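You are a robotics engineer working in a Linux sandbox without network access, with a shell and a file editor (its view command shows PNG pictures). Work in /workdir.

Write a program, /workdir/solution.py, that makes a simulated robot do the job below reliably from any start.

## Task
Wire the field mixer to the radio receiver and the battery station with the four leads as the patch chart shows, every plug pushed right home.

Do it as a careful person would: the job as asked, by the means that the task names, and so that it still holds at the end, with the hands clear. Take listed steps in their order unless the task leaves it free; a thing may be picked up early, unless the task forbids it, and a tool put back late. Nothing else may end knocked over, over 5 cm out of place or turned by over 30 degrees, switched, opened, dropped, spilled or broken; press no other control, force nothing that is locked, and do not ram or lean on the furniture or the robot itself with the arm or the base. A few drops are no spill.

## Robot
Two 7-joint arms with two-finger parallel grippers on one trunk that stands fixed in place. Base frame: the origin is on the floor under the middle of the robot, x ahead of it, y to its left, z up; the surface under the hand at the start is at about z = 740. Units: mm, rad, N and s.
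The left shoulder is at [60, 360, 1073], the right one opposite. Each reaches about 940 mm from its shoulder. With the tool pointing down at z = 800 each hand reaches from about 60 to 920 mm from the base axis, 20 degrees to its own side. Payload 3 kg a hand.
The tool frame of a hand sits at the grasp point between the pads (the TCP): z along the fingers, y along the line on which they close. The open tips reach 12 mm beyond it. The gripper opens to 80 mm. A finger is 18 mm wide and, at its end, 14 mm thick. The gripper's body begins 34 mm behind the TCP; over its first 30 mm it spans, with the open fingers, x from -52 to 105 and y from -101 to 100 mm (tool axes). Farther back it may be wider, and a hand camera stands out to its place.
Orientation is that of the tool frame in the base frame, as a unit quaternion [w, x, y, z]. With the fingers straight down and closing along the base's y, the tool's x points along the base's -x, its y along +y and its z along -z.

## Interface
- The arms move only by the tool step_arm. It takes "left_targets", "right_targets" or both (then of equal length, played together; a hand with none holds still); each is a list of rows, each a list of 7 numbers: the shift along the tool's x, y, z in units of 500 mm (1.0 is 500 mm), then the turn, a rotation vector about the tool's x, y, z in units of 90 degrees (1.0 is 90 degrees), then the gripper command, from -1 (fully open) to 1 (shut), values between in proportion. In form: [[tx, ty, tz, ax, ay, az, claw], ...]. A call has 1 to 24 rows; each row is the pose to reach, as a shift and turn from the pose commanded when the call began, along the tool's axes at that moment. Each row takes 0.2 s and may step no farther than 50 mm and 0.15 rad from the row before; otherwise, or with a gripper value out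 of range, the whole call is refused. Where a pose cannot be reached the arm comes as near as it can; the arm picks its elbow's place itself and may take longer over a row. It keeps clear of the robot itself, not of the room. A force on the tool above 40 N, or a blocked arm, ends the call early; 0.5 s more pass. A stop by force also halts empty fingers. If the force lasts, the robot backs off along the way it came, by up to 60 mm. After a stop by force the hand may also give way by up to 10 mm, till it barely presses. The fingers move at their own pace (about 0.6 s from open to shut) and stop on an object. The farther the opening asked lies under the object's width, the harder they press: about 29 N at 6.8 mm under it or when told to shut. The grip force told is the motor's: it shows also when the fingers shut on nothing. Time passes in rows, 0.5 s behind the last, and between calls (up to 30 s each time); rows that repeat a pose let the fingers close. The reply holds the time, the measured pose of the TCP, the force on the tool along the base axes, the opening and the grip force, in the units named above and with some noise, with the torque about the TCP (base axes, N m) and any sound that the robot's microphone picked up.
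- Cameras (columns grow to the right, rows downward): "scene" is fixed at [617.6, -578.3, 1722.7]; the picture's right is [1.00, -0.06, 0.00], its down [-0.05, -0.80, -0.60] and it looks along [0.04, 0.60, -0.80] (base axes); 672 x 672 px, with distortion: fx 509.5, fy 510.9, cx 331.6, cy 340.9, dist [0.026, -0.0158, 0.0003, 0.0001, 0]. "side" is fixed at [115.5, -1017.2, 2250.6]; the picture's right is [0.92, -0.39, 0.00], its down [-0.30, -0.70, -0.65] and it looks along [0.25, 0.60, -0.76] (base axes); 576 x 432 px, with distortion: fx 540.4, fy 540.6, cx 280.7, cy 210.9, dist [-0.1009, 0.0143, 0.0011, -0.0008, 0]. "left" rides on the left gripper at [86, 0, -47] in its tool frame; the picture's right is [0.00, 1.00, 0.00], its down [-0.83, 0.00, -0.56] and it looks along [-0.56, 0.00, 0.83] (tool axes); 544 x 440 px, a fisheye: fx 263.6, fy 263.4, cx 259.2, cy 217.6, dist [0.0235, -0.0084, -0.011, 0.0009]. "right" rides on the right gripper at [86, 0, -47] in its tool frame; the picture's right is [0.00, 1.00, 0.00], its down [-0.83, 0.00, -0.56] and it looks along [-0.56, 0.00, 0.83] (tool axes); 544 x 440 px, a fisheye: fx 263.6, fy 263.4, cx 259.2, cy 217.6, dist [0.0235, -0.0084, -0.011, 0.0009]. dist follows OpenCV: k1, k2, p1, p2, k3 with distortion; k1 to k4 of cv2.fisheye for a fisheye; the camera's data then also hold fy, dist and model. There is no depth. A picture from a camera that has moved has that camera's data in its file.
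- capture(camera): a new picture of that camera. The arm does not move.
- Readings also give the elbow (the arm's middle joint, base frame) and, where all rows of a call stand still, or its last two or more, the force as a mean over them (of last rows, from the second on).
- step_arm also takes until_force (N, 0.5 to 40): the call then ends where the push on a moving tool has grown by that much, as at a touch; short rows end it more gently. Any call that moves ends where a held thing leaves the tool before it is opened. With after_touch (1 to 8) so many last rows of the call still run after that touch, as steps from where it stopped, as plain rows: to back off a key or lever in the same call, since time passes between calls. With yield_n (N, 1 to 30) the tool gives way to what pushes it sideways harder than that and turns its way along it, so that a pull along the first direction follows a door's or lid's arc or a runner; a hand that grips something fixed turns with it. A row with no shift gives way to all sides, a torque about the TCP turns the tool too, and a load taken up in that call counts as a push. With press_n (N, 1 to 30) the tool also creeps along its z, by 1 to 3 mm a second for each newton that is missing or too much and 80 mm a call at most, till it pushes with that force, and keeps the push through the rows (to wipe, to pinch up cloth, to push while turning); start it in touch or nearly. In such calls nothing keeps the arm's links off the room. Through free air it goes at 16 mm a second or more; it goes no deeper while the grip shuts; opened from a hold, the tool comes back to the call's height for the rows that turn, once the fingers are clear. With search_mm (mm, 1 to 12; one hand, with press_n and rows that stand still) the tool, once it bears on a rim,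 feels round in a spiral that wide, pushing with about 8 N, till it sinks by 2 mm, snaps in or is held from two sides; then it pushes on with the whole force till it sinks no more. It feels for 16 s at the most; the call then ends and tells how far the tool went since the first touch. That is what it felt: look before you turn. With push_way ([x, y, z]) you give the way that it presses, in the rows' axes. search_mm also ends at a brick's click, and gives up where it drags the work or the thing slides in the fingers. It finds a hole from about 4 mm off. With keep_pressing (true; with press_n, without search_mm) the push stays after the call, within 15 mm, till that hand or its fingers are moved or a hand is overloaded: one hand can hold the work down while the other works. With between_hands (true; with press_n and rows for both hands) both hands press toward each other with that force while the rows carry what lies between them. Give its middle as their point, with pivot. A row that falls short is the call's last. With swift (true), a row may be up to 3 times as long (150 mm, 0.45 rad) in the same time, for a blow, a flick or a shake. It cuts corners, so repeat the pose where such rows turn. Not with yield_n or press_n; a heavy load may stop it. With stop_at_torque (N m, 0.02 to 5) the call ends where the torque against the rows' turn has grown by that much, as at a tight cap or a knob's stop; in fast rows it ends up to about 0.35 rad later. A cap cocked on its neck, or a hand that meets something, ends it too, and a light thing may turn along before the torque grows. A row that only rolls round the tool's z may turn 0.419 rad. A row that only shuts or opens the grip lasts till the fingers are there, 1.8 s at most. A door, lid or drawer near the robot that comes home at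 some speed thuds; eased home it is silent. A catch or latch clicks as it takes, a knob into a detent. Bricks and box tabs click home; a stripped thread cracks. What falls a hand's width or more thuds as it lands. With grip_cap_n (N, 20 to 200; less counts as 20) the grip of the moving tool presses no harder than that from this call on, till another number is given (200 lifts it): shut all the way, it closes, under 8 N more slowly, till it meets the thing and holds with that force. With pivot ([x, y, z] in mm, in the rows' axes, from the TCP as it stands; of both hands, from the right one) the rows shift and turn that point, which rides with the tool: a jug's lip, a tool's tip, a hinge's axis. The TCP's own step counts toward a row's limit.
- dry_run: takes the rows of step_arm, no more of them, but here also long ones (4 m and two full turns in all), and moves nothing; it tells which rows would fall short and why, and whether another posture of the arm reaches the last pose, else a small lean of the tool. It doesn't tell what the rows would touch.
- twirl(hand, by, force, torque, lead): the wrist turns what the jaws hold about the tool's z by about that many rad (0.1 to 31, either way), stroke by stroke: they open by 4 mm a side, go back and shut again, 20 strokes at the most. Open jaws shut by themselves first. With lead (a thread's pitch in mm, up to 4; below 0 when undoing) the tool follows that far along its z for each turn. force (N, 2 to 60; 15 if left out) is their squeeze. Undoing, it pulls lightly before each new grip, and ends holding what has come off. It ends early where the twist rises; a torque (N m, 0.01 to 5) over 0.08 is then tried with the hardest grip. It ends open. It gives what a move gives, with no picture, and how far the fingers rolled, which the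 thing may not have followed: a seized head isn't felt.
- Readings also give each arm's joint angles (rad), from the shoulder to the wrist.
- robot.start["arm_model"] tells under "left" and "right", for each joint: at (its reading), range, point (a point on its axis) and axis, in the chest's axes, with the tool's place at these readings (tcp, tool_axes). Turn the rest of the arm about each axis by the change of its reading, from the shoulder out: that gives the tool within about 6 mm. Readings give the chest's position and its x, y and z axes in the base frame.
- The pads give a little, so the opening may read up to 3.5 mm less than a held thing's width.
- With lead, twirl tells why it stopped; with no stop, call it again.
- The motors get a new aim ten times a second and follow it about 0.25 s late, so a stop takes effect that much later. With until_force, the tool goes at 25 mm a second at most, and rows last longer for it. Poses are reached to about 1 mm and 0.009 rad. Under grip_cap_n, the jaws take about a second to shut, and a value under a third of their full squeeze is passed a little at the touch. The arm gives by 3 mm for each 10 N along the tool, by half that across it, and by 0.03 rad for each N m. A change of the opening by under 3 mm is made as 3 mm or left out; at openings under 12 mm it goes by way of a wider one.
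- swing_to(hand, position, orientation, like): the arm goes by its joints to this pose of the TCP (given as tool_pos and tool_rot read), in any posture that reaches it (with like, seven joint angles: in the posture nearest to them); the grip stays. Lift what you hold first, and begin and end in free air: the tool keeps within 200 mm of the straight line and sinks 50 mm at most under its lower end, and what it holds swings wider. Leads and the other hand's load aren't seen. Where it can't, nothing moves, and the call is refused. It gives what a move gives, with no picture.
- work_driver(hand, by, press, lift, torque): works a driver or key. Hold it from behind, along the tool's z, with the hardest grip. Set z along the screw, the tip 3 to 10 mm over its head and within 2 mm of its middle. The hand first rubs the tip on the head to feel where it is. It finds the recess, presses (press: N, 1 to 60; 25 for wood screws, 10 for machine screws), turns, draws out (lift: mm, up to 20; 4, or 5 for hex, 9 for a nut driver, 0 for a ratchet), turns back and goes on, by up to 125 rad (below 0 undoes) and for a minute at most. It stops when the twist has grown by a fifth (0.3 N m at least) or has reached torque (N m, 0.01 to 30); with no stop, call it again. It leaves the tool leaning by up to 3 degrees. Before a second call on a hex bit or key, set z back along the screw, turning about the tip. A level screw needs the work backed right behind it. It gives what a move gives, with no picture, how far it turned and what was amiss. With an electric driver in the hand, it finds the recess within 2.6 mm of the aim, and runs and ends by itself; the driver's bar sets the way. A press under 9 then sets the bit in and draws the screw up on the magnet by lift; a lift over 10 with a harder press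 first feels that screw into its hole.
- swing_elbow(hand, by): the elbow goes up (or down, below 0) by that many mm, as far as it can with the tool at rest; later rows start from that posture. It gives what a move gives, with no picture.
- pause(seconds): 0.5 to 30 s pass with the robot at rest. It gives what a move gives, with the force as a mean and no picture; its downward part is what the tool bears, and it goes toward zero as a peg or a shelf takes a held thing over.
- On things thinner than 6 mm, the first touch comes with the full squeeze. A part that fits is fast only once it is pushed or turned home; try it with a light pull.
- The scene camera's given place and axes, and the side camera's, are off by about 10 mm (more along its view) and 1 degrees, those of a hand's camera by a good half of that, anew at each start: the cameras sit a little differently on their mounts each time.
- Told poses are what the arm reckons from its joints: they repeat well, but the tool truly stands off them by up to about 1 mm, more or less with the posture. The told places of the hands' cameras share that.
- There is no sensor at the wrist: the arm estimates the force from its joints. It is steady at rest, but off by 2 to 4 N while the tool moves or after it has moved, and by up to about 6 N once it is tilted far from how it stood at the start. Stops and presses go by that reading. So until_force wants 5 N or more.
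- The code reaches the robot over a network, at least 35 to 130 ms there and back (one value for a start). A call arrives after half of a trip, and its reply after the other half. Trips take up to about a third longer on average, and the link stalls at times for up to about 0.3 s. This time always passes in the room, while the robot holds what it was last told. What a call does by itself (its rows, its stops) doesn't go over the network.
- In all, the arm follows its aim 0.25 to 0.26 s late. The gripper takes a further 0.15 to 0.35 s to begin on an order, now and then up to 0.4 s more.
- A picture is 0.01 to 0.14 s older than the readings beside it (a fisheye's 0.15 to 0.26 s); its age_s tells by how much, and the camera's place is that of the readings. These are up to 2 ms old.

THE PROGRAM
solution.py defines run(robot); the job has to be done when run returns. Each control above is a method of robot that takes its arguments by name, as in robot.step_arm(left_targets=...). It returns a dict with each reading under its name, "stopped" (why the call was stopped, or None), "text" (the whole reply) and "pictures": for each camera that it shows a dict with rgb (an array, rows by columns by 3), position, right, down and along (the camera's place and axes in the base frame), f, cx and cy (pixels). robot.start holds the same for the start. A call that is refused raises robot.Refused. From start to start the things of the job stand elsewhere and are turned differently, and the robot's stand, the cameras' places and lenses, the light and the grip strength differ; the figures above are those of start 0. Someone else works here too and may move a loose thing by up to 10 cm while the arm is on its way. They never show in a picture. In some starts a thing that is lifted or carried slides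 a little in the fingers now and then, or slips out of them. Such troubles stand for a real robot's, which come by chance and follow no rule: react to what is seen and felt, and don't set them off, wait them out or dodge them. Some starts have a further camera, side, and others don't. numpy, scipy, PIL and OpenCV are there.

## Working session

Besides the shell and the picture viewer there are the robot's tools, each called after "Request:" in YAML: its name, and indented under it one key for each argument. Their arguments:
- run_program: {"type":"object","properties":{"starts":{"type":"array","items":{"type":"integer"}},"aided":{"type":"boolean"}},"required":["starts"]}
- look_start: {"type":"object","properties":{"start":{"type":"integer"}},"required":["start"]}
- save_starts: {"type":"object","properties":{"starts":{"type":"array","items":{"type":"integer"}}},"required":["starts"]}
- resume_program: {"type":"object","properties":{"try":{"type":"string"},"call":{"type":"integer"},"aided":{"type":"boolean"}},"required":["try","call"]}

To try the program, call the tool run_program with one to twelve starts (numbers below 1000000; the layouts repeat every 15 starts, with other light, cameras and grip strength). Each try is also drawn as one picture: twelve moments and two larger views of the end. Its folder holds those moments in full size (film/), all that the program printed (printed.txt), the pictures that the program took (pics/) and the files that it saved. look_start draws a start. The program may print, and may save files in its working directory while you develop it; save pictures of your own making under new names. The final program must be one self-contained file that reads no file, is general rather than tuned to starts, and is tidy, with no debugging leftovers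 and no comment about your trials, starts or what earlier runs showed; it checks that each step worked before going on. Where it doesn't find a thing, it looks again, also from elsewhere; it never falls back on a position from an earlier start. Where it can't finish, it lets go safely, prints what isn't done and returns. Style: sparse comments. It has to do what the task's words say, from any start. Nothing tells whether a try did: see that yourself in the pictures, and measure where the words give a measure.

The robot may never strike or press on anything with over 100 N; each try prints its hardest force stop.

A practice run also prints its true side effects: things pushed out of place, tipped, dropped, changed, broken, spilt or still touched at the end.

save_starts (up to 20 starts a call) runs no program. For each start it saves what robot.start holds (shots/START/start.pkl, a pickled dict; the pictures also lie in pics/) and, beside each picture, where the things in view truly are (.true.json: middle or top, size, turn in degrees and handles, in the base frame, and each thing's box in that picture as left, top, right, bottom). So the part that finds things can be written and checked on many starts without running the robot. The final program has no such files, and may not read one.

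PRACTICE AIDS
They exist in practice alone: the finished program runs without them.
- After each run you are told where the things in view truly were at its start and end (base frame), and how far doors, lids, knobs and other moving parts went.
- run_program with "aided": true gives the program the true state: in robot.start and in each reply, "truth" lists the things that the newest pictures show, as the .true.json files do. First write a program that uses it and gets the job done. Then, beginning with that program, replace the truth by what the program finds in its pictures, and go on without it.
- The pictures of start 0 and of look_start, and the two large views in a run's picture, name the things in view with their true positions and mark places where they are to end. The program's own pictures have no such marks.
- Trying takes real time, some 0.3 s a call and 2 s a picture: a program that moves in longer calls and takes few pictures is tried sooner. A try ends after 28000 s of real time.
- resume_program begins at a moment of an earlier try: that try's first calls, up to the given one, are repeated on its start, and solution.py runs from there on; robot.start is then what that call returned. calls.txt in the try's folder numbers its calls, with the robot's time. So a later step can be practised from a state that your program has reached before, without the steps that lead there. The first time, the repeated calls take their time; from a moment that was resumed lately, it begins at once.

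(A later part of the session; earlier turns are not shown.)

```bash
cd /workdir/dev; cat p/50_job.py
```

```text
class Job:
    def __init__(self, robot):
        self.left, self.right = Arm(robot, "left"), Arm(robot, "right")
        self.mishaps = (Setback, robot.Refused)
        self.board, self.devices, self.wiring = None, {}, {}
        self.gaps, self.snaps = {}, collections.Counter()
        self.clues, self.turned = {}, set()
        self.setbacks = 0

    @property
    def table(self):
        return self.board.place[2] - SOCKET_HEIGHT if self.board else TABLE

    def surface(self, point):
        if point is None:
            return self.table
        left, out = self.board.local(point)
        return self.table + BOARD_THICKNESS * (abs(left) < 400 and -110 < out < 181)

    def spot(self, left, out, height):
        return self.board.point(left, out, height - SOCKET_HEIGHT)

    def socket(self, end, out=0.0, up=0.0):
        return self.devices[end[0]].point(SOCKETS[end[0]][end[1]], out, up)

    def colour_of(self, end):
        return next(colour for colour, ends in self.wiring.items() if end in ends)

    def partner(self, end):
        return next(other for other in self.wiring[self.colour_of(end)] if other != end)

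    def side_of(self, end):
        """1 if the socket lies to the left of its partner, else -1."""
        return np.sign(self.board.local(self.socket(end))[0] - self.board.local(self.socket(self.partner(end)))[0])

    def is_home(self, end):
        return end in self.gaps and (self.gaps[end] < HOME_GAP or self.gaps[end] < 3 and self.snaps[end] > 1)

    def other(self, arm):
        return self.right if arm is self.left else self.left

    def arm_for(self, end):
        return self.right if end[0] == "station" else self.left

    def variation(self):
        """A number that changes with each setback, so that a new try differs from the last."""
        return (0, 1, -1)[self.setbacks % 3]

    def travel(self, arm, pose, **options):
        """Goes up, across and down to the pose, with the other arm out of the way."""
        if self.other(arm).pose[2] < 1040 or abs(self.other(arm).pose[1]) < 450:
            self.park(self.other(arm))
        self.hop(arm, pose, **options)

    def hop(self, arm, pose, **options):
        height = max(TRAVEL_HEIGHT, min(arm.pose[2], pose[2]))
        start, end = (arm.within_reach(pose_at([*p[:2], max(p[2], height)], *p[3:])) for p in (arm.pose, pose))
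        if np.linalg.norm(start[:3] - arm.pose[:3]) > 15:
            arm.go(start)
        arm.swing(end)
        arm.go(pose, **options)

    def park(self, arm):
        self.hop(arm, pose_at([480, 680 if arm is self.left else -500, 1050], 0))

    def survey(self):
        """Finds the devices, checks both hand cameras against their sockets and reads the chart."""
        left, right = self.left, self.right
        left.width = 0
        self.travel(left, pose_at([500 - 40 * abs(self.variation()), 250 + 60 * self.variation(), 960], 0, 20), settle=2)
        mixer = Device("mixer", [700, 250, TABLE + SOCKET_HEIGHT, 0])
        mixer.match(ring_spots(left.look("panel"), mixer.place[2]), 500)
        self.devices = {"mixer": mixer}
        for name in ("receiver", "station"):
            self.devices[name] = Device(name, [*mixer.point(DEVICE_OFFSETS[name]), mixer.heading])
        receiver, station = self.devices["receiver"], self.devices["station"]
        left.go(pose_at(receiver.point(-40, 190, 130), receiver.heading, 15), settle=2)
        receiver.match(ring_spots(left.look("panel"), receiver.place[2]), 150)
        calibrate(left, [mixer, receiver], 100)
        self.board = Device("mixer", mixer.place)
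        left.width = 0
        left.go(pose_at(mixer.point(0, 100, 200), mixer.heading, 20))
        for sideways, out, lean in ((0, -20, 36), (50, 0, 32), (-50, 0, 40), (0, 50, 36)):
            left.go(pose_at(mixer.point(sideways, out, 230), mixer.heading, lean), settle=2)
            wiring = read_chart(left.look("chart"), mixer)
            if wiring:
                break
        else:
            raise Setback("the patch chart could not be read")
        left.go(pose_at(mixer.point(0, 100, 230), mixer.heading))
        self.travel(right, pose_at(station.point(0, 200, 130), station.heading, 20), settle=2)
        station.match(ring_spots(right.look("panel"), station.place[2]), 150)
        calibrate(right, [station, Device("mixer", mixer.place)], 20)
        self.wiring = wiring

    def loose_plugs(self, view, colour):
        """The plugs of that colour that lie in view, without those that sit in sockets."""
        eye, found = view.frame()[0], []
        seated = [self.socket(end, self.gaps[end] + BARREL / 2) - eye for end in self.wiring[colour] if end in self.gaps]
        for plug in spot_plugs(view, colour, self.surface):
            middle = plug.point(-BARREL / 2)
            left, out = self.board.local(middle)
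            ray = (middle - eye) / np.linalg.norm(middle - eye)
            if (out > 10 or abs(left) > 370) and all(np.linalg.norm(np.cross(ray, s)) > 22 for s in seated):
                found.append(plug)
        log("plugs", colour, [(p.place[:4].round(), round(float(p.score), 2)) for p in found])  #DBG
        return found

    def find(self, colour, end):
        """Looks for the lead's loose plugs, first where they should be, then all over the table."""
        own = self.arm_for(end)
        clue = self.clues.get(colour, (own, LOOKOUTS[own is self.right]))
        lookouts = sorted(LOOKOUTS, key=lambda point: np.linalg.norm(np.subtract(point, clue[1][:2])))
        for k, (arm, point) in enumerate([clue] + [(self.left if p[1] > 0 else self.right, p) for p in lookouts]):
            arm.width = 0
            pose = pose_at([*point[:2], self.table + (230 if k else 260)], 30 * self.variation() * (k > 0), -5)
            self.travel(arm, arm.within_reach(pose), settle=1)
            plugs = self.loose_plugs(arm.look("find " + colour), colour)
            if plugs:
                self.clues[colour] = arm, point
                return plugs
        self.inspect_lead(colour)
        raise Setback(f"no loose {colour} plug is in sight")

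    def grasp_pose(self, arm, plug):
        point = plug.point(-GRIP_BACK)
        height = self.surface(point) + fingertip_drop(LEAN)
        return pose_at([*point[:2], height], arm.nearest_heading(point, plug.heading), LEAN)

    def spare_for(self, arm, plug):
        return arm.spare_reach(self.grasp_pose(arm, plug)) - 12

    def leaves_untwisted(self, arm, plug, end):
        """Whether the wrist can turn the plug to its socket the way round that bends the lead into a plain U."""
        bend = 120 * self.side_of(end)
        return abs(self.grasp_pose(arm, plug)[3] - bend - wrap(plug.heading - bend)) < 25

    def look_closer(self, arm, plug):
        """Goes over the plug and measures it, following it if it lies elsewhere by now."""
        for attempt in range(3):
            grasp = self.grasp_pose(arm, plug)
            above = arm.within_reach(pose_at(grasp[:3] + way(grasp[3]) * 25 + UP * 62, grasp[3]), 5)
            if self.board.local(above)[1] < 110 and abs(self.board.local(above)[0]) < 420:
                above = shifted(above, UP * 25)
            self.travel(arm, above, settle=3)
            view = arm.look("above")
            seen = self.loose_plugs(view, plug.colour)
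            if not seen:
                break
            nearest = min(seen, key=lambda p: np.linalg.norm(p.place[:3] - plug.place[:3]))
            moved = np.linalg.norm(nearest.place[:3] - plug.place[:3]) > 20 or abs(wrap(nearest.heading - plug.heading)) > 30
            plug, share = fit_plug(view, nearest, np.array([5, 5, 0.01, 10, 0.01]))
            log("closer", plug.place, share, moved, true_offset(plug))  #DBG
            if not moved:
                return plug
        raise Setback(f"the {plug.colour} plug is no longer there")

    def pick(self, arm, plug):
        arm.width = 2 * plug.kind.radius + 14
        plug = self.look_closer(arm, plug)
        grasp = self.grasp_pose(arm, plug)
        if arm.spare_reach(grasp) < 5:
            raise Setback(f"the {plug.colour} plug is out of reach")
        arm.width += 0.3 * abs(wrap(grasp[3] - plug.heading))
        clearance = arm.lower(grasp)
        arm.grip(0)
        ahead = np.linalg.norm(plug.place[:2] - arm.pose[:2])
        below = clearance + fingertip_drop(LEAN) - plug.kind.radius
        arm.held = Plug(plug.colour, [ahead, 0, -below, 0, 0])
        log("held0", arm.held.place, arm.opening, arm.spare_reach(grasp))  #DBG
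        self.check_grip(arm)
        inward = way(heading_of(self.spot(0, 150, 0) - arm.pose[:3]))
        arm.go(shifted(arm.pose, UP * 15), shifted(arm.pose, UP * 50 + inward * 10), step=15)
        self.check_grip(arm)

    def check_grip(self, arm):
        if not -4 < arm.opening - 2 * arm.held.kind.radius < 0.5:
            raise Setback(f"the {arm.held.colour} plug is not in the fingers")

    def check_hold(self, arm, view):
        """Allows for a small slide in the fingers and gives up on a large one."""
        self.check_grip(arm)
        held, pin = arm.held, arm.held.kind.pin
        seen, share = None, -1
        for up, pitch in itertools.product((0, 4, -4, 8), (0, 10, -10, 20)):
            guess = Plug(held.colour, held.place + [0, 0, up, 0, pitch]).carried(IN_HAND, arm.pose)
            plug, found = fit_plug(view, guess, np.array([0.01, 0.7, 2, 1, 5]), sides=False)
            if found > share + 0.15:
                seen, share = plug.carried(arm.pose, IN_HAND), found
        rise, tilt = seen.point(pin)[2] - held.point(pin)[2], seen.place[4] - held.place[4] - 1
        log("held", seen.place, "share", share, "rise", rise, "tilt", tilt, arm.opening, true_offset(arm.holding()))  #DBG
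        if share < 0.55 or abs(seen.place[4]) > 8 or not -11.5 < seen.place[2] < -2:
            raise Setback(f"the {held.colour} plug has slid in the fingers")
        if abs(rise - 0.8) > 1.8 or abs(tilt) > 3:
            held.place[[2, 4]] = seen.place[2] - 0.5, seen.place[4] - 1

    def rake(self, arm, plug):
        """Draws a plug that lies too far out towards the arm with the shut fingers."""
        middle = plug.point(-BARREL / 2)
        inward = way(heading_of(arm.shoulder - middle))
        start = pose_at(middle - inward * 18, arm.nearest_heading(middle, heading_of(inward)), RAKE_LEAN)
        start[2] = self.surface(middle) + fingertip_drop(RAKE_LEAN)
        log("rake", start, arm.spare_reach(start), self.spare_for(arm, plug))  #DBG
        if arm.spare_reach(start) < 0:
            raise Setback(f"the {plug.colour} plug is out of reach")
        arm.width = 0
        self.travel(arm, shifted(start, UP * 40))
        arm.lower(start)
        arm.move(shifted(arm.pose, UP + inward * (40 - self.spare_for(arm, plug))), step=6, until_force=12)
        arm.go(shifted(arm.pose, UP * 8 - inward * 6), shifted(arm.pose, UP * 60), step=15)

    def spread(self, arm, end):
        """Lifts the lead clear of the others and lays its second plug on the table before the mixer."""
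        left, heading = self.board.local(self.socket(end))[0], self.board.heading
        across = left - 200 * self.side_of(end)
        arm.go(arm.within_reach(pose_at([*arm.pose[:2], self.table + 500], arm.pose[3], LEAN), 25), step=35, eased=True)
        outside(arm, "hang")  #DBG
        over = arm.within_reach(pose_at(self.spot(across, 195, 500), heading, LEAN), 25)
        arm.go(over, step=30, eased=True, settle=6)
        self.clues[arm.held.colour] = arm, over[:3] - way(heading) * 70
        self.check_grip(arm)
        arm.go(shifted(over, UP * -40), self.panel_pose(end), step=20)
        outside(arm, "laid"); log("laid", true_plugs(arm.held.colour), over[:3])  #DBG

    def put_down(self, arm, end):
        """Lays the held plug on the table before its socket, where both hands reach it."""
        side, colour = self.side_of(end), arm.held.colour
        front = self.spot(self.board.local(self.socket(end))[0] - 20 * side, 240, arm.held.kind.radius)
        heading = arm.nearest_heading(front, self.board.heading + 40 * side)
        pose = arm.within_reach(pose_at([*(front - way(heading) * GRIP_BACK)[:2], self.table + fingertip_drop(LEAN)], heading, LEAN))
        self.clues[colour] = self.arm_for(end), pose[:3]
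        lift = max(0, self.table + 110 - arm.pose[2])
        arm.go(shifted(arm.pose, UP * lift), shifted(pose, UP * 95), step=25)
        arm.go(shifted(pose, UP * 6), step=15, settle=1)
        self.let_go(arm)

    def let_go(self, arm):
        arm.grip(24)
        arm.held = None
        arm.back_off(35)

    def panel_pose(self, end):
        """From here the hand sees the device's sockets, past a held plug and its cable."""
        device = self.devices[end[0]]
        left = SOCKETS[end[0]][end[1]] - (20 if end[0] == "mixer" else 35) * np.sign(SOCKETS[end[0]][end[1]])
        return pose_at(device.point(left + 12 * self.variation(), 170, 100), device.heading, 20)

    def find_hole(self, view, end):
        device = self.devices[end[0]]
        pixel = find_ring(view, self.socket(end), way(device.heading + 90), 6)
        if pixel is None:
            raise Setback(f"the {end[0]}'s socket {end[1]} is not in sight")
        return device.on_face(view, pixel)

    def insert(self, arm, end):
        device, pin = self.devices[end[0]], arm.held.kind.pin
        arm.go(shifted(arm.pose, UP * max(0, self.table + 110 - arm.pose[2])), self.panel_pose(end), step=25, settle=2)
        if abs(arm.joints[2]) > 25:
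            arm.swing(self.panel_pose(end))
        self.check_grip(arm)
        sightings = device.relocate(arm.look("panel"))
        log("dev", device.place, len(sightings), true_device(device))  #DBG
        arm.go(arm.pose_for(self.socket(end, 64, -10), device.heading), step=25, settle=3)
        view = arm.look("aim")
        self.check_hold(arm, view)
        device.refit(sightings + device.sightings(view, 6))
        hole = self.find_hole(view, end)
        log("hole", hole, hole - self.socket(end), device.place)  #DBG
        hole = hole + MISAIM.pop(end, 0)  #DBG
        inward = way(device.heading)
        arm.go(arm.pose_for(hole - inward * (pin + 12), device.heading), step=20)
        arm.go(arm.pose_for(hole - inward * (pin + 4), device.heading), step=3, settle=2)
        arm.tare = arm.force
        if not self.enter(arm, end, hole):
            arm.look("rim")  #DBG
            arm.move(arm.pose, arm.pose, press_n=7, search_mm=4, push_way=(attitude(arm.pose).T @ inward).tolist())
            log("search", arm.text[-300:])  #DBG
            if not self.enter(arm, end, hole):
                raise Setback(f"the {arm.held.colour} plug missed its socket")
        self.gaps[end], self.snaps[end] = pin / 2, 0
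        self.work_home(arm, end, hole)

    def standing_out(self, arm, end, hole):
        return (hole - arm.holding().place[:3]) @ way(self.devices[end[0]].heading)

    def enter(self, arm, end, hole):
        """Pushes the held plug straight ahead till it meets something; tells whether its pin is in the hole."""
        heading, pin = self.devices[end[0]].heading, arm.held.kind.pin
        for _ in range(round(pin / 2) + 6):
            if arm.exerted() @ way(heading) > PUSH - 2 or self.standing_out(arm, end, hole) < 0.4 * pin:
                break
            arm.press(heading, [0])
            self.check_grip(arm)
            log("push", self.standing_out(arm, end, hole), arm.exerted(), (arm.aim - arm.pose)[:3], (arm.stopped or "")[:60])  #DBG
        return self.standing_out(arm, end, hole) < pin - 2.5

    def work_home(self, arm, end, hole):
        """Twists the gripped plug to and fro under a light push till it has snapped in and goes no deeper."""
        heading, gaps, snapped = self.devices[end[0]].heading, [], False
        middle = -8 * arm.side * (arm.spare_reach(arm.pose) < 60)
        twist = 0
        for stroke in range(22):
            last, twist = twist, middle + TWIST * (-1) ** stroke
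            arm.press(heading, np.linspace(last, twist, 6)[1:])
            self.check_grip(arm)
            snapped |= "snap" in arm.text
            gaps.append(self.standing_out(arm, end, hole))
            log("push twist", gaps[-1], arm.exerted(), (arm.aim - arm.pose)[:3], "snap" in arm.text, (arm.stopped or "")[:60])  #DBG
            strokes = 2 if snapped else 6
            still = stroke >= strokes and gaps[-1 - strokes] - gaps[-1] < 0.5 and arm.exerted() @ way(heading) > PUSH - 3
            if still or arm.stopped or gaps[-1] < -7:
                break
        self.snaps[end] += snapped
        log("twisted", len(gaps), gaps[-1], snapped)  #DBG
        arm.play([arm.pose_for(arm.holding().point(0.5), heading, t) for t in (twist / 2, 0, 0)])
        self.let_go(arm)

    def take_hold(self, arm, end):
        """Grips a plug that droops out of its socket and sets it level."""
        colour, gap, heading = self.colour_of(end), self.gaps[end], self.devices[end[0]].heading
        front = self.socket(end, gap)
        grasp = arm.pose_for(front, heading, held=Plug(colour, [GRIP_BACK, 0, -4, 0, 0]))
        arm.width = 26
        arm.go(shifted(grasp, -30 * attitude(grasp)[:, 2]), step=20, settle=1)
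        arm.go(grasp, step=6, settle=2)
        arm.tare = arm.force
        arm.grip(0)
        plug = Plug(colour, [*self.socket(end), heading, 14 / max(KINDS[colour].pin - gap, 3)])
        plug.place[:3] = plug.point(-gap)
        arm.held = plug.carried(arm.pose, IN_HAND)
        self.check_grip(arm)
        arm.play([arm.pose_for(front, heading)] * 3)
        arm.look("regrip"); log("levelled", arm.exerted(), true_offset(arm.holding()))  #DBG

    def push_home(self, end):
        """Looks at a plug in its socket and, if it stands out, works it further in."""
        self.inspect([end])
        if end in self.gaps and not self.is_home(end):
            self.take_hold(self.arm_for(end), end)
            self.work_home(self.arm_for(end), end, self.socket(end))

    def inspect(self, ends):
        """Measures how far the plugs stand out of these neighbouring sockets."""
        arm, device = self.arm_for(ends[0]), self.devices[ends[0][0]]
        left = np.mean([SOCKETS[name][socket] for name, socket in ends])
        for attempt, sideways in enumerate((0, 20, -20)):
            if attempt:
                self.travel(arm, arm.within_reach(self.panel_pose(ends[0])), settle=2)
                device.relocate(arm.look("panel"))
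            pose = arm.within_reach(pose_at(device.point(left + sideways, 35, 75), device.heading, 18))
            arm.width = 26
            if np.linalg.norm(arm.pose[:3] - pose[:3]) < 70:
                arm.go(pose, settle=3)
            else:
                self.travel(arm, pose, settle=3)
            view = arm.look("check")
            sightings = device.sightings(view, 14)
            if len(sightings) < 2:
                continue
            device.refit(sightings)
            holes = {u: device.on_face(view, pixel) for _, u, pixel in sightings}
            gaps = {end: measure_gap(view, self.colour_of(end), holes.get(SOCKETS[end[0]][end[1]], self.socket(end)),
                                     device.heading) for end in ends}
            log("dev", device.place, len(sightings), true_device(device))  #DBG
            if None not in gaps.values() or attempt:
                self.gaps = {end: gap for end, gap in {**self.gaps, **gaps}.items() if gap is not None}
                return
        raise Setback(f"the {device.name}'s sockets are not in sight")

    def inspect_lead(self, colour):
        for end in self.wiring[colour]:
            self.inspect([end])

    def inspect_all(self):
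        for name, sockets in SOCKETS.items():
            for side in (1, -1) if name == "mixer" else (0,):
                ends = [end for ends in self.wiring.values() for end in ends
                        if end[0] == name and sockets[end[1]] * side >= 0]
                if ends:
                    self.inspect(ends)

    def advance(self, colour, end):
        """Takes the next step towards getting a plug home in that socket."""
        if end in self.gaps:
            return self.push_home(end)
        arm = self.arm_for(end)
        helper, first = self.other(arm), self.partner(end) not in self.gaps
        plug = max(self.find(colour, end), key=lambda p: self.spare_for(arm, p))
        awkward = not (first or colour in self.turned or self.leaves_untwisted(arm, plug, end))
        if self.spare_for(helper, plug) > 0 and (
                self.spare_for(arm, plug) < 0 or awkward and self.leaves_untwisted(helper, plug, end)):
            self.pick(helper, plug)
            self.put_down(helper, end)
            self.turned.add(colour)
        elif self.spare_for(arm, plug) < 0:
            self.rake(max((arm, helper), key=lambda a: self.spare_for(a, plug)), plug)
        else:
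            self.pick(arm, plug)
            if first:
                self.spread(arm, end)
            self.insert(arm, end)

    def recover(self, end):
        """Empties the hands and lifts them."""
        for arm in (self.left, self.right):
            try:
                if arm.held and arm.opening > 1.5 and end not in self.gaps:
                    if self.devices[end[0]].local(arm.pose)[1] < 90 and arm.pose[2] > self.table + 35:
                        arm.move(shifted(arm.pose, way(arm.pose[3]) * -50), step=10)
                    self.put_down(arm, end)
                elif arm.held and arm.opening <= 1.5:
                    self.clues[arm.held.colour] = arm, arm.pose[:3] - way(arm.pose[3]) * 40
            except self.mishaps as mishap:
                print(f"Setback: {mishap}.")
            if arm.held or arm.pose[2] < self.table + 110:
                arm.held = None
                arm.grip(24)
                arm.move(arm.within_reach(shifted(arm.pose, UP * 70), 0), step=15)

    def attempt(self, step, *arguments, end=None):
        snapshot(self, step.__name__, arguments)  #DBG
        try:
            step(*arguments)
            return True
        except self.mishaps as mishap:
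            print(f"Setback: {mishap}.")
            log("SETBACK", mishap); outside(self.left, "setback")  #DBG
            self.setbacks += 1
            self.recover(end)
            return False

    def missing(self):
        """The sockets that still want a plug home, in the order of work."""
        order = [sorted(self.wiring[colour], key=lambda end: end[0] == "mixer") for colour in KINDS if self.wiring]
        return [end for ends in order for end in ends if not self.is_home(end)]

    def wire(self, end):
        for _ in range(9):
            if not self.is_home(end) and max(self.left.time, self.right.time) < TIME_LIMIT:
                self.attempt(self.advance, self.colour_of(end), end, end=end)


def run(robot):
    job = Job(robot)
    job = restore(job)  #DBG
    for _ in range(5):
        if not job.wiring:
            job.attempt(job.survey)
    for _ in range(3 if job.wiring else 0):
        for end in job.missing():
            job.wire(end)
        if job.attempt(job.inspect_all) and not job.missing():
            break
    for arm in (job.left, job.right):
        job.attempt(job.park, arm)
    if not job.wiring:
        print("Not done: the devices or the patch chart could not be made out, so no lead is plugged in.")
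    for device, socket in job.missing():
        print(f"Not done: the {job.colour_of((device, socket))} plug is not home in the {device}'s socket {socket}.")
    outside(job.left, "end")  #DBG
```

```bash
cd /workdir/dev; cat p/20_rings.py p/30_chart.py p/40_plugs.py; cat build.py; cat t_x.py; cat ed.py
```

```text
def ring_scores(patch, pitch):
    """How much each point looks like the middle of a pale ring, by the upper half, which no plug hides."""
    margin = int(13 / pitch)
    padded = np.pad(cv2.GaussianBlur(patch, (0, 0), 0.6 / pitch), margin, mode="edge")

    def spoke(radius, angle):
        i, j = np.round(way(angle)[:2] * radius / pitch).astype(int) + margin
        return padded[j:j + patch.shape[0], i:i + patch.shape[1]]

    pairs = [(spoke(RING_RADIUS - 1.7, angle), spoke(RING_RADIUS + 1.7, angle)) for angle in range(-20, 201, 20)]
    return np.sort([(inner - outer) / (inner + outer + 0.1) for inner, outer in pairs], 0)[1:5].mean(0)


def find_ring(view, guess, across, reach):
    """The pixel at the middle of the socket's pale ring near the guess, or None."""
    pitch, margin = 0.35, 42
    half = int(reach / pitch) + margin
    grid = np.arange(-half, half + 1) * pitch
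    patch = view.sample(view.gray, guess + grid[None, :, None] * across + grid[:, None, None] * UP)
    _, score, _, (i, j) = cv2.minMaxLoc(ring_scores(patch, pitch)[margin:-margin, margin:-margin])
    if score < RING_SCORE:
        return None
    centre = np.array([grid[i + margin], grid[j + margin]])
    spokes = np.array([way(angle)[:2] for angle in np.arange(0, 360, 7.5)])
    radii = np.arange(8.2, 13.01, 0.1)
    patch = cv2.GaussianBlur(patch, (0, 0), 1)
    for _ in range(2):
        points = (centre + spokes[:, None] * radii[None, :, None]) / pitch + half
        fall = np.maximum(-np.diff(ndimage.map_coordinates(patch, [points[..., 1], points[..., 0]], order=1)), 0)
        sharp = fall.max(1) > 0.5 * np.median(fall.max(1))
        fall = np.maximum(fall - 0.4 * fall.max(1, keepdims=True), 0)
        edge = fall @ (radii[1:] - 0.05) / (fall.sum(1) + 1e-9)
        fit = least_squares(lambda x: (spokes @ x[:2] + x[2] - edge) * sharp, [0, 0, RING_RADIUS],
                            loss="cauchy", f_scale=0.12)
        centre = centre + fit.x[:2]
    find_ring.dbg = score, np.mean(sharp & (np.abs(fit.fun) < 0.3)), fit.x[2]  #DBG
    if np.mean(sharp & (np.abs(fit.fun) < 0.3)) < 0.55:
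        return None
    return view.project(guess + centre[0] * across + centre[1] * UP)


def ring_spots(view, height):
    """Everything that looks like a ring at socket height, as rows of x, y and a score."""
    pitch, eye, spots = 0.7, view.frame()[0], []
    ys, zs = eye[1] + np.arange(-420, 420, pitch), height + np.arange(-32, 32, pitch)
    for x in eye[0] + np.arange(160, 560, 24):
        scores = ring_scores(view.sample(view.gray, np.stack(np.broadcast_arrays(x, ys[None], zs[:, None]), -1)), pitch)
        for j, i in np.argwhere((scores > RING_SCORE) & (scores == ndimage.maximum_filter(scores, 15))):
            ray = np.array([x, ys[i], zs[j]]) - eye
            spot = eye + ray * (height - eye[2]) / ray[2]
            if abs(spot[0] - x) < 18:
                spots.append([*spot[:2], scores[j, i]])
    kept = []
    for spot in sorted(spots, key=lambda s: -s[2]):
        if all(np.hypot(spot[0] - k[0], spot[1] - k[1]) > 12 for k in kept):
            kept.append(spot)
    return np.array(kept).reshape(-1, 3)


class Device:
    """A box, placed by the middle of its row of sockets and the heading into its face."""

    def __init__(self, name, place):
        self.name, self.place = name, np.array(place, float)
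        self.offsets = np.array(list(SOCKETS[name].values()))

    @property
    def heading(self):
        return self.place[3]

    def point(self, left=0.0, out=0.0, up=0.0, place=None):
        place = self.place if place is None else place
        return place[:3] + way(place[3] + 90) * left - way(place[3]) * out + UP * up

    def sightings(self, view, reach):
        eye = view.frame()[0]
        found = [(u, find_ring(view, self.point(u), way(self.heading + 90), reach)) for u in self.offsets
                 if abs(wrap(heading_of(self.point(u) - eye) - self.heading)) < 55]
        return [(view, u, pixel) for u, pixel in found if pixel is not None]

    def misfit(self, sightings, place, mount=None):
        return [view.project(self.point(u, place=place), mount) - pixel for view, u, pixel in sightings]

    def local(self, point):
        """How far a point lies to the left of the middle and out from the face."""
        offset = point[:3] - self.place[:3]
        return offset @ way(self.heading + 90), -offset @ way(self.heading)

    def refit(self, sightings):
        start = self.place
        fit = least_squares(lambda place: np.concatenate(
            self.misfit(sightings, place) + [(place - start) / [20, 20, 3, 3]]), start, loss="soft_l1", f_scale=0.5)
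        self.place = fit.x

    def on_face(self, view, pixel):
        fit = least_squares(lambda x: view.project(self.point(x[0], 0, x[1])) - pixel, [0, 0])
        return self.point(fit.x[0], 0, fit.x[1])

    def match(self, spots, reach):
        """Moves the device to the row of spots that fits its sockets."""
        best, span = None, self.offsets[0] - self.offsets[-1]
        for a, b in itertools.permutations(spots[:, :2], 2):
            heading, middle = heading_of(a - b) - 90, (a + b) / 2
            shift = np.linalg.norm(middle - self.place[:2])
            if abs(np.linalg.norm(a - b) / span - 1) > 0.09 or abs(wrap(heading)) > 30 or shift > reach:
                continue
            row = middle + self.offsets[:, None] / span * (a - b)
            gaps = np.linalg.norm(row[:, None] - spots[None, :, :2], axis=2)
            score = (spots[:, 2] * (gaps < 6)).max(1).sum() - shift / 1000
            if (gaps.min(1) < 6).sum() >= 0.8 * len(row) and (best is None or score > best[0]):
                best = score, [*middle, self.place[2], wrap(heading)]
        if best is None:
            raise Setback(f"the {self.name} is not in sight")
        self.place = np.array(best[1])

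    def relocate(self, view):
        """Finds the device again, also where it has been moved; returns the sightings."""
        sightings = self.sightings(view, 14)
        unmoved = sum(np.linalg.norm(self.on_face(view, pixel) - self.point(u)) < 4 for _, u, pixel in sightings)
        if 2 * unmoved < len(self.offsets):
            log("wide search", self.name, unmoved, len(sightings))  #DBG
            self.match(ring_spots(view, self.place[2]), 150)
            sightings = self.sightings(view, 10)
        self.refit(sightings)
        return sightings


def calibrate(arm, devices, left):
    """Fits the camera's mount and the devices' places to rings seen from many attitudes."""
    arm.width = 80
    seen = [[] for _ in devices]
    starts = [device.place.copy() for device in devices]

    def misfit(x):
        rows = [(x[:6] - arm.told_mount) / [20, 20, 20, 0.04, 0.04, 0.04]]
        for device, sightings, place, start in zip(devices, seen, x[6:].reshape(-1, 4), starts):
            rows += device.misfit(sightings, place, x[:6]) + [(place - start) / [60, 60, 30, 15]]
        return np.concatenate(rows)

    for shift, out, up, turn, lean, roll in (
            (0, 150, 110, 0, 8, 0), (60, 115, 62, -35, 0, 0), (0, 105, 70, 0, 10, 22), (0, 95, 60, 0, 28, 0),
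            (0, 105, 70, 0, 10, -22), (-60, 115, 62, 35, 0, 0), (0, 75, 50, 0, -5, 0), (0, 65, 15, 0, 8, 0)):
        arm.go(pose_at(devices[0].point(left + shift, out, up), devices[0].heading + turn, lean, roll), settle=3)
        view = arm.look("cal")
        for device, sightings in zip(devices, seen):
            sightings += device.sightings(view, 14)
        fit = least_squares(misfit, np.concatenate([arm.mount] + [device.place for device in devices]),
                            x_scale="jac", loss="soft_l1", f_scale=0.5)
        arm.mount[:] = fit.x[:6]
        for device, place in zip(devices, fit.x[6:].reshape(-1, 4)):
            device.place = place
    log("cal", arm.name, [len(s) for s in seen], fit.x[:3] - arm.told_mount[:3], np.degrees(fit.x[3:6]), fit.x[6:], np.median(np.abs(fit.fun)).round(2), np.abs(fit.fun).max().round(2))  #DBG
    if len(seen[0]) < 8 or np.median(np.abs(fit.fun)) > 0.5:
        raise Setback(f"the {arm.name} camera could not be checked against the sockets")
    band = np.array([way(angle) for angle in range(0, 360, 20)])[None, :, :2] @ [way(devices[0].heading + 90), UP]
    arm.white = np.median([view.sample(view.picture["rgb"], devices[0].point(u) + 7 * band)[0].mean(0)
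                           for view, u, _ in seen[0]], 0)


def read_chart(view, mixer):
    """The sockets that the chart's coloured lines join, as {colour: [(device, socket), ...]}, or None."""
    names = [(device, socket) for device in SOCKETS for socket in SOCKETS[device]]
    drawn = -np.array([DEVICE_OFFSETS[device] + SOCKETS[device][socket] for device, socket in names])
    share = (drawn - drawn[0]) / (drawn[-1] - drawn[0])
    slope = UP * 0.9 + way(mixer.heading) * 0.44
    sheet = view.sample(view.rgb, mixer.point(0, -290, 130)
                        - np.arange(-380, 380, 0.8)[None, :, None] * way(mixer.heading + 90)
                        - np.arange(-130, 130, 0.8)[:, None, None] * slope)
    sheet = cv2.GaussianBlur(sheet, (0, 0), 0.8)
    paper = cv2.GaussianBlur(cv2.morphologyEx(sheet, cv2.MORPH_CLOSE, np.ones((31, 31))), (0, 0), 6)
    tint = sheet / np.maximum(paper, 0.1)
    ink = (1 - tint.max(2)) * (paper.mean(2) > 0.5 * paper.mean(2).max())
    blobs = cv2.GaussianBlur(ink, (0, 0), 3.5) - cv2.GaussianBlur(ink, (0, 0), 9)
    nearby = ndimage.maximum_filter(blobs, 7)
    peaks = np.argwhere((blobs == nearby) & (blobs > 0.08))[:, ::-1].astype(float)

    def at(image, points):
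        return ndimage.map_coordinates(image, [points[..., 1], points[..., 0]], order=1)

    first, last = (peaks[k] for k in np.nonzero(
        (np.abs(peaks[None, :, 0] - peaks[:, None, 0] - 420) < 150)
        & (np.abs(peaks[None, :, 1] - peaks[:, None, 1]) < 45)))
    rows = np.concatenate([first[:, None] + (share + skew * share * (1 - share))[:, None] * (last - first)[:, None]
                           for skew in np.arange(-0.2, 0.21, 0.04)])
    gaps = (rows[:, 1:] + rows[:, :-1]) / 2
    scores = np.minimum(at(nearby, rows), 0.25).mean(1) - np.maximum(at(ink, gaps), 0).mean(1)
    for row in rows[np.argsort(-scores)[:5]]:
        dots = peaks[np.linalg.norm(row[:, None] - peaks[None], axis=2).argmin(1)]
        right = (dots[7] - dots[2]) / 5
        stub = (np.arange(-0.26, 0.27, 0.04)[:, None, None] * right
                + np.arange(0.74, 0.99, 0.04)[None, :, None] * [-right[1], right[0]])
        r, g, b = (at(tint[..., c], dots[:, None, None] + stub).mean(2) for c in range(3))
        marks = {"red": (r - g).max(1), "blue": (b - r).max(1), "yellow": (g - b).max(1)}
        marks["white"] = np.where(np.max(list(marks.values()), 0) < 0.15, np.ptp(r + g + b, axis=1), 0)
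        wiring = {}
        for colour, mark in marks.items():
            order = np.argsort(-mark)
            ends = [names[k] for k in sorted(order[:2])]
            if mark[order[1]] > max(0.15, 1.6 * mark[order[2]]) and [d for d, _ in ends].count("mixer") == 1:
                wiring[colour] = ends
        if len({end for ends in wiring.values() for end in ends}) == 8:
            return wiring
    return None


class Plug:
    """A plug, placed by the front of its barrel, its heading and how steeply it points up."""

    def __init__(self, colour, place):
        self.colour, self.kind, self.place = colour, KINDS[colour], np.array(place, float)

    @property
    def heading(self):
        return self.place[3]

    @property
    def axes(self):
        return Rotation.from_euler("ZY", [self.place[3], -self.place[4]], degrees=True).as_matrix()

    def point(self, along):
        return self.place[:3] + self.axes[:, 0] * along

    def carried(self, start, end):
        """The plug after the hand that holds it has gone from one pose to another."""
        turn = attitude(end) @ attitude(start).T
        axis = turn @ self.axes[:, 0]
        return Plug(self.colour, [*(end[:3] + turn @ (self.place[:3] - start[:3])),
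                                  heading_of(axis), np.degrees(np.arcsin(axis[2]))])


def spot_plugs(view, colour, surface):
    """Plugs of that colour lying in view; surface gives the height of what lies under a point."""
    kind, (eye, axes) = KINDS[colour], view.frame()
    grid = np.arange(-380.0, 380.0, 2.0)
    level = surface(None) + kind.radius
    floor = np.stack(np.broadcast_arrays(eye[0] + grid[:, None], eye[1] + grid[None], level), -1)
    rays = (floor - eye) / np.linalg.norm(floor - eye, axis=2, keepdims=True)
    ahead = rays @ axes[:, 2]
    clear = (ahead > 0.62) & (rays[..., 2] < -0.5) & (rays @ axes[:, 1] < 0.36 * ahead)
    amount, light = (cv2.GaussianBlur(image, (0, 0), 0.6) for image in (view.amount(colour), view.rgb.max(2)))
    above = view.sample(amount, floor)
    blobs = (cv2.GaussianBlur(above, (0, 0), 2.5) - cv2.GaussianBlur(above, (0, 0), 7)) * clear
    peaks = np.argwhere((blobs == ndimage.maximum_filter(blobs, 7)) & (blobs > 0.04))

    along, across = np.meshgrid(np.arange(-44.0, 33.0), np.arange(-20.0, 21.0), indexing="ij")
    s, t = along[8:-8, 7:-7], np.abs(across[8:-8, 7:-7])
    barrel, boot = (np.abs(s) < BARREL / 2 + 0.5) & (t < kind.radius + 0.5), (np.abs(s + 20.5) < 3) & (t < 2)
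    template = cv2.GaussianBlur(np.float32(barrel + 0.7 * ((s < -25) & (t < 2.5))), (0, 0), 1.2)
    found = []
    for i, j in peaks[np.argsort(-blobs[tuple(peaks.T)])][:20]:
        best = 0.0, floor[i, j], 0.0
        for turns in (np.arange(0, 360, 12), np.arange(-8, 9, 2)):
            _, centre, base = best
            for heading in base + turns:
                points = centre + along[..., None] * way(heading) + across[..., None] * way(heading + 90)
                patch = view.sample(amount, points)
                _, match, _, (b, a) = cv2.minMaxLoc(cv2.matchTemplate(patch, template, cv2.TM_CCOEFF_NORMED))
                window = np.s_[a:a + s.shape[0], b:b + s.shape[1]]
                bright = view.sample(light, points[window])
                dark = np.clip(1.35 - bright[boot].mean() / (np.median(bright[barrel]) + 0.02), 0.5, 1.1)
                pure = np.clip(np.median(patch[window][barrel]) / (0.3 * np.median(bright[barrel]) + 0.02), 0, 1)
                if match * dark ** 0.5 * pure > best[0]:
                    best = match * dark ** 0.5 * pure, points[a + 36, b + 13], heading
        score, centre, heading = best
        centre = eye + (centre - eye) * (surface(centre) + kind.radius - eye[2]) / (level - eye[2])
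        found.append((score, Plug(colour, [*(centre + way(heading) * BARREL / 2), wrap(heading), 0])))
    kept = []
    for score, plug in sorted(found, key=lambda f: -f[0]):
        plug.score = score  #DBG
        if score > 0.8 and all(np.linalg.norm(plug.point(-15) - k.point(-15)) > 11 for k in kept):
            kept.append(plug)
    return kept


def outline(plug, eye, sides):
    """Points on the edge of the barrel's colour as the eye sees it, and steps off it, in the plug's axes."""
    radius, sight = plug.kind.radius, (eye - plug.place[:3]) @ plug.axes
    facing = np.degrees(np.arctan2(sight[2], sight[1]))
    points, steps = [], []

    def arc(along, size, angles, spread, forward):
        for angle in angles:
            spoke = np.roll(way(facing + angle), 1)
            points.append(spoke * size + [along, 0, 0])
            steps.append(spoke * spread + [forward, 0, 0])

    for along in np.linspace(3 - BARREL, -3, 7 if sides else 0):
        arc(along, radius, (-85, 85), 1, 0)
    for along, outward, stem in ((0, 1, plug.kind.pin_radius), (-BARREL, -1, BOOT_RADIUS)):
        if (sight[0] - along) * outward > 0.15 * np.linalg.norm(sight):
            arc(along, stem, (-50, -25, 0, 25, 50), -1, 0)
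            arc(along, radius - 0.3, (-125, -110, -95, 95, 110, 125) if sides else (-125, 125), 1, 0.2 * outward)
        else:
            arc(along - 0.3 * outward, radius - 0.3, np.linspace(-60, 60, 9), 0.5, outward)
    return np.array(points), np.array(steps)


def fit_plug(view, guess, slack, sides=True):
    """Fits a plug to the colour's edges; returns it and the share of its edge that was found.

    Slack says how far the guess may be off: along, across and up, then in heading and pitch.
    """
    eye, amount = view.frame()[0], cv2.GaussianBlur(view.amount(guess.colour), (0, 0), 0.5)

    def placed(x):
        change = x * slack
        plug = Plug(guess.colour, guess.place + [*guess.axes @ change[:3], *change[3:]])
        plug.place[:3] += (plug.axes - guess.axes)[:, 0] * BARREL / 2
        return plug

    def pixels(x, points):
        plug = placed(x)
        return view.project(plug.place[:3] + points @ plug.axes.T)

    x = np.zeros(5)
    for reach in (3.5, 2.0, 1.4):
        points, steps = outline(placed(x), eye, sides)
        edge = pixels(x, points)
        normals = pixels(x, points + 0.2 * steps) - edge
        normals /= np.linalg.norm(normals, axis=1, keepdims=True)
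        span = np.linspace(-1, 1, 41) * max(2.5, reach * view.picture["f"] / np.linalg.norm(guess.point(-15) - eye))
        lines = (edge[:, None] + normals[:, None] * span[:, None]).astype(np.float32)
        fall = np.maximum(-np.diff(cv2.remap(amount, lines, None, cv2.INTER_CUBIC)), 0)
        span = (span[1:] + span[:-1]) / 2
        fall *= np.abs(span - span[fall.argmax(1), None]) < 2.5
        weight = np.clip(fall.sum(1) / (0.6 * np.median(fall.sum(1)) + 0.02), 0, 1) ** 2
        fall = np.maximum(fall - 0.4 * fall.max(1, keepdims=True), 0)
        shift = fall @ span / (fall.sum(1) + 1e-9)
        slopes = np.array([((pixels(x + 0.01 * unit, points) - edge) * normals).sum(1) / 0.01 for unit in np.eye(5)]).T
        step, left = np.zeros(5), np.zeros(len(shift))
        for _ in range(8):
            trust = weight / (1 + (left / (0.35 * reach)) ** 2) / 0.6 ** 2
            step = np.linalg.solve(slopes.T * trust @ slopes + np.eye(5), slopes.T @ (trust * shift) - x)
            left = shift - slopes @ step
        x = x + step
    plug = placed(x); plug.dbg = edge + normals * shift[:, None], pixels(x, points), weight  #DBG
    return plug, np.mean((np.abs(left) < 1.0) & (weight > 0.25))  #DBG
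    return placed(x), np.mean((np.abs(left) < 1.0) & (weight > 0.25))


def measure_gap(view, colour, hole, heading):
    """How far a plug of that colour stands out from being home in the hole, or None if there is none."""
    guesses = [Plug(colour, [*(hole - way(heading) * gap), heading, 0]) for gap in np.arange(0, KINDS[colour].pin, 5)]
    plug, share = max((fit_plug(view, guess, np.array([4, 0.3, 0.1, 1.5, 1])) for guess in guesses), key=lambda f: f[1])
    log("gap", colour, (hole - plug.place[:3]) @ way(heading), "share", share, "true", true_gap(colour, hole))  #DBG
    return (hole - plug.place[:3]) @ way(heading) if share > 0.42 else None


import sys,glob,re,pickle
# build.py debug [RUN:start CALL] [tail.py] -> solution.py (debug build); build.py final -> clean build; no argument -> lib only
parts=sorted(glob.glob('/workdir/dev/p/*.py')); A=sys.argv[1:]
s=''.join(open(p).read() for p in parts)
open('/workdir/dev/lib.py','w').write(s)
if A==['final']:
    s=''.join(open(p).read() for p in parts if '00_dbg' not in p)
    s=''.join(l for l in s.splitlines(True) if not l.rstrip().endswith('#DBG'))
    s=re.sub(r'\.look\([^()]*\)','.look()',s).replace('def look(self, tag=""):','def look(self):')
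    open('/workdir/solution.py','w').write(s.rstrip()+'\n')
elif A:
    if len(A)>2:
        a=A[1].split(':'); d=glob.glob(f'/workdir/runs/{int(a[0]):03d}_start{a[1] if a[1:] else "*"}')[0]
        with open(d+'/state.pk','rb') as f:
            while True:
                st=pickle.load(f)
                if st['call']==int(A[2]): break
        s=s.replace('RESUME=None','RESUME='+repr(pickle.dumps(st)))
        s=s.replace('picture = robot.start["pictures"][name]','picture = dict(position=np.zeros(3),right=[1,0,0],down=[0,1,0],along=[0,0,1])')
    for t in A:
        if t.endswith('.py'): s+='\n'+open(t).read()
    open('/workdir/solution.py','w').write(s)
compile(s,'solution.py','exec')
VARIANTS = [(7, 2, 10.0), (14, 1, 10.5), (7, 2, 11.5), (4, 3, 10.5), (7, 2, 10.0), (14, 1, 10.5), (7, 2, 11.5), (4, 3, 10.5)]
def work_home(self, arm, end, hole):
    global PUSH
    dev = self.devices[end[0]]; inward = way(dev.heading)
    A, n, PUSH = VARIANTS.pop(0); log("-----", A, n, PUSH)
    def gap(): return self.standing_out(arm, end, hole)
    cycle = ([A / 2, A, A / 2, 0, -A / 2, -A, -A / 2, 0] if A > 10 else [A, 0, -A, 0]) * n
    row = []; snapped = 0
    for k in range(14):
        arm.press(dev.heading, cycle)
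        row.append(f"{gap():.1f}/{arm.exerted() @ inward:.0f}/{(arm.aim - arm.pose)[:3] @ inward:.1f}" + "*" * ("snap" in arm.text))
        snapped += snapped > 0 or "snap" in arm.text
        if snapped > 2 or gap() < -5: break
    log("result", " ".join(row), arm.exerted())
    PUSH = 10
    arm.play([arm.pose_for(arm.holding().point(0.5), dev.heading)] * 2)
    self.let_go(arm)
    self.inspect([end]); self.take_hold(arm, end)
    hole = self.socket(end)
    for _ in range(20):
        if gap() > 36: break
        front = arm.held.carried(IN_HAND, arm.aim).place[:3]
        arm.play([arm.pose_for(front - inward * (k + 1) * (0.5 if gap() < 12 else 1.5), dev.heading, t) for k, t in enumerate([6, 0, -6, 0] * 2)])
    arm.go(shifted(arm.pose, -inward * 30))
Job.work_home = work_home
def run(robot):
    job = restore(Job(robot))
    arm = job.left
    arm.width = 0
    arm.held = Plug("red", [20.96, 0, -6.14, 0, 0])
    arm.go(shifted(arm.pose, [-40, 0, 0]), step=10)
    while VARIANTS:
        job.insert(arm, ("mixer", "IN 1"))
def sub(path, old, new):
    s=open(path).read(); assert s.count(old)==1,(path,old,s.count(old)); open(path,'w').write(s.replace(old,new))
def cut(path, a, b, new):
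    s=open(path).read(); i=s.index(a); j=s.index(b,i); open(path,'w').write(s[:i]+new+s[j:])
D,B,R,C,P,J=['/workdir/dev/p/'+n+'.py' for n in('00_dbg','10_base','20_rings','30_chart','40_plugs','50_job')]
```

```bash
cd /workdir; grep -h -E "^# (-----|result|gap)" runs/033_start31/dbg.txt | cut -c1-260; cat dev/tw.py; python dev/tw.py runs/031_start31 runs/031_start39 | cut -c1-220
```

```text
# ----- 7 2 10.00
# result 10.2/6/1.8 9.7/7/2.3 9.0/10/2.5 7.1/2/0.7 5.1/3/1.1 2.7/3/0.6 0.7/5/0.7 -1.0/0/0.3* -1.9/8/1.9 -2.6/7/1.9 [7.4 0.8 0.3]
# gap red 0.01 share 0.91 true [-0.5]
# ----- 14 1 10.50
# result 9.9/7/1.5 7.9/5/0.6 5.8/2/0.1 3.6/0/0.4 1.2/5/0.5 -0.6/2/0.2* -1.0/7/2.2 -1.7/10/2.6 [ 9.4 -2.2 -2.2]
# gap red 0.47 share 0.94 true [0.5]
# ----- 7 2 11.50
# result 10.7/5/1.7 9.8/8/2.9 6.3/3/0.3 4.0/5/0.6 1.8/3/0.2 -0.7/3/0.3* -1.1/11/2.2 -1.3/10/2.2 [9.6 1.2 1.3]
# gap red 0.16 share 0.94 true [0.2]
# ----- 4 3 10.50
# result 10.4/5/1.2 8.4/7/0.7 6.7/3/0.1 5.0/4/0.4 2.9/4/0.2 0.6/2/-0.3* -0.5/4/1.0 -0.7/10/2.6 [10.3 -1.8 -1.2]
# gap red 0.35 share 0.91 true [-0.4]
# ----- 7 2 10.00
# result 10.4/8/2.2 9.8/8/2.3 9.5/6/2.4 6.5/2/0.6 4.3/2/0.8 2.0/4/0.6 -0.2/4/0.3* -0.9/5/1.2 -1.3/11/2.2 [10.7  1.5 -2.5]
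# gap red 0.39 share 0.94 true [0.0]
# ----- 14 1 10.50
# result 11.7/7/1.4 10.9/10/1.7 10.5/7/1.5 10.1/8/1.9 8.2/5/1.0 6.3/3/0.6 4.2/4/0.5 1.8/1/0.0 -0.5/5/0.2* -1.1/8/1.3 -1.3/10/1.8 [ 9.5 -0.8 -1.1]
# gap red 0.29 share 0.94 true [-0.2]
# ----- 7 2 11.50
# result 10.8/7/1.5 10.1/7/2.0 7.1/4/0.4 4.8/4/0.3 2.7/5/0.4 0.5/4/0.1* -0.8/4/1.0 -1.3/10/2.5 [10.   0.2 -2.3]
# gap red 0.40 share 0.97 true [0.3]
# ----- 4 3 10.50
# result 9.5/4/1.4 6.8/3/0.7 4.2/1/0.3 1.8/2/0.4 0.2/4/1.2* -0.1/10/2.8 -0.5/9/2.5 [ 8.7 -0.5 -2.4]
# gap red 0.46 share 0.91 true [-0.2]
import sys,re
for d in sys.argv[1:]:
    row=[];name=''
    for l in open(f'/workdir/runs/{d}/dbg.txt'):
        if '===== advance' in l: name=re.search(r"\((.*?)\)",l).group(1).replace("'","")
        if l.startswith('# push twist'):
            g=float(l.split()[3]); f=[float(x) for x in re.findall(r'\[(.*?)\]',l)[0].split()]; ld=[float(x) for x in re.findall(r'\[(.*?)\]',l)[1].split()]
            row.append(f"{g:.1f}/{f[0]:.0f}/{ld[0]:.1f}"+('*' if 'True' in l else ''))
        if l.startswith('# twisted'): print(d[-2:],name,' '.join(row)); row=[]Traceback (most recent call last):
  File "/workdir/dev/tw.py", line 4, in <module>
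    for l in open(f'/workdir/runs/{d}/dbg.txt'):
             ~~~~^^^^^^^^^^^^^^^^^^^^^^^^^^^^^^
FileNotFoundError: [Errno 2] No such file or directory: '/workdir/runs/runs/031_start31/dbg.txt'
```

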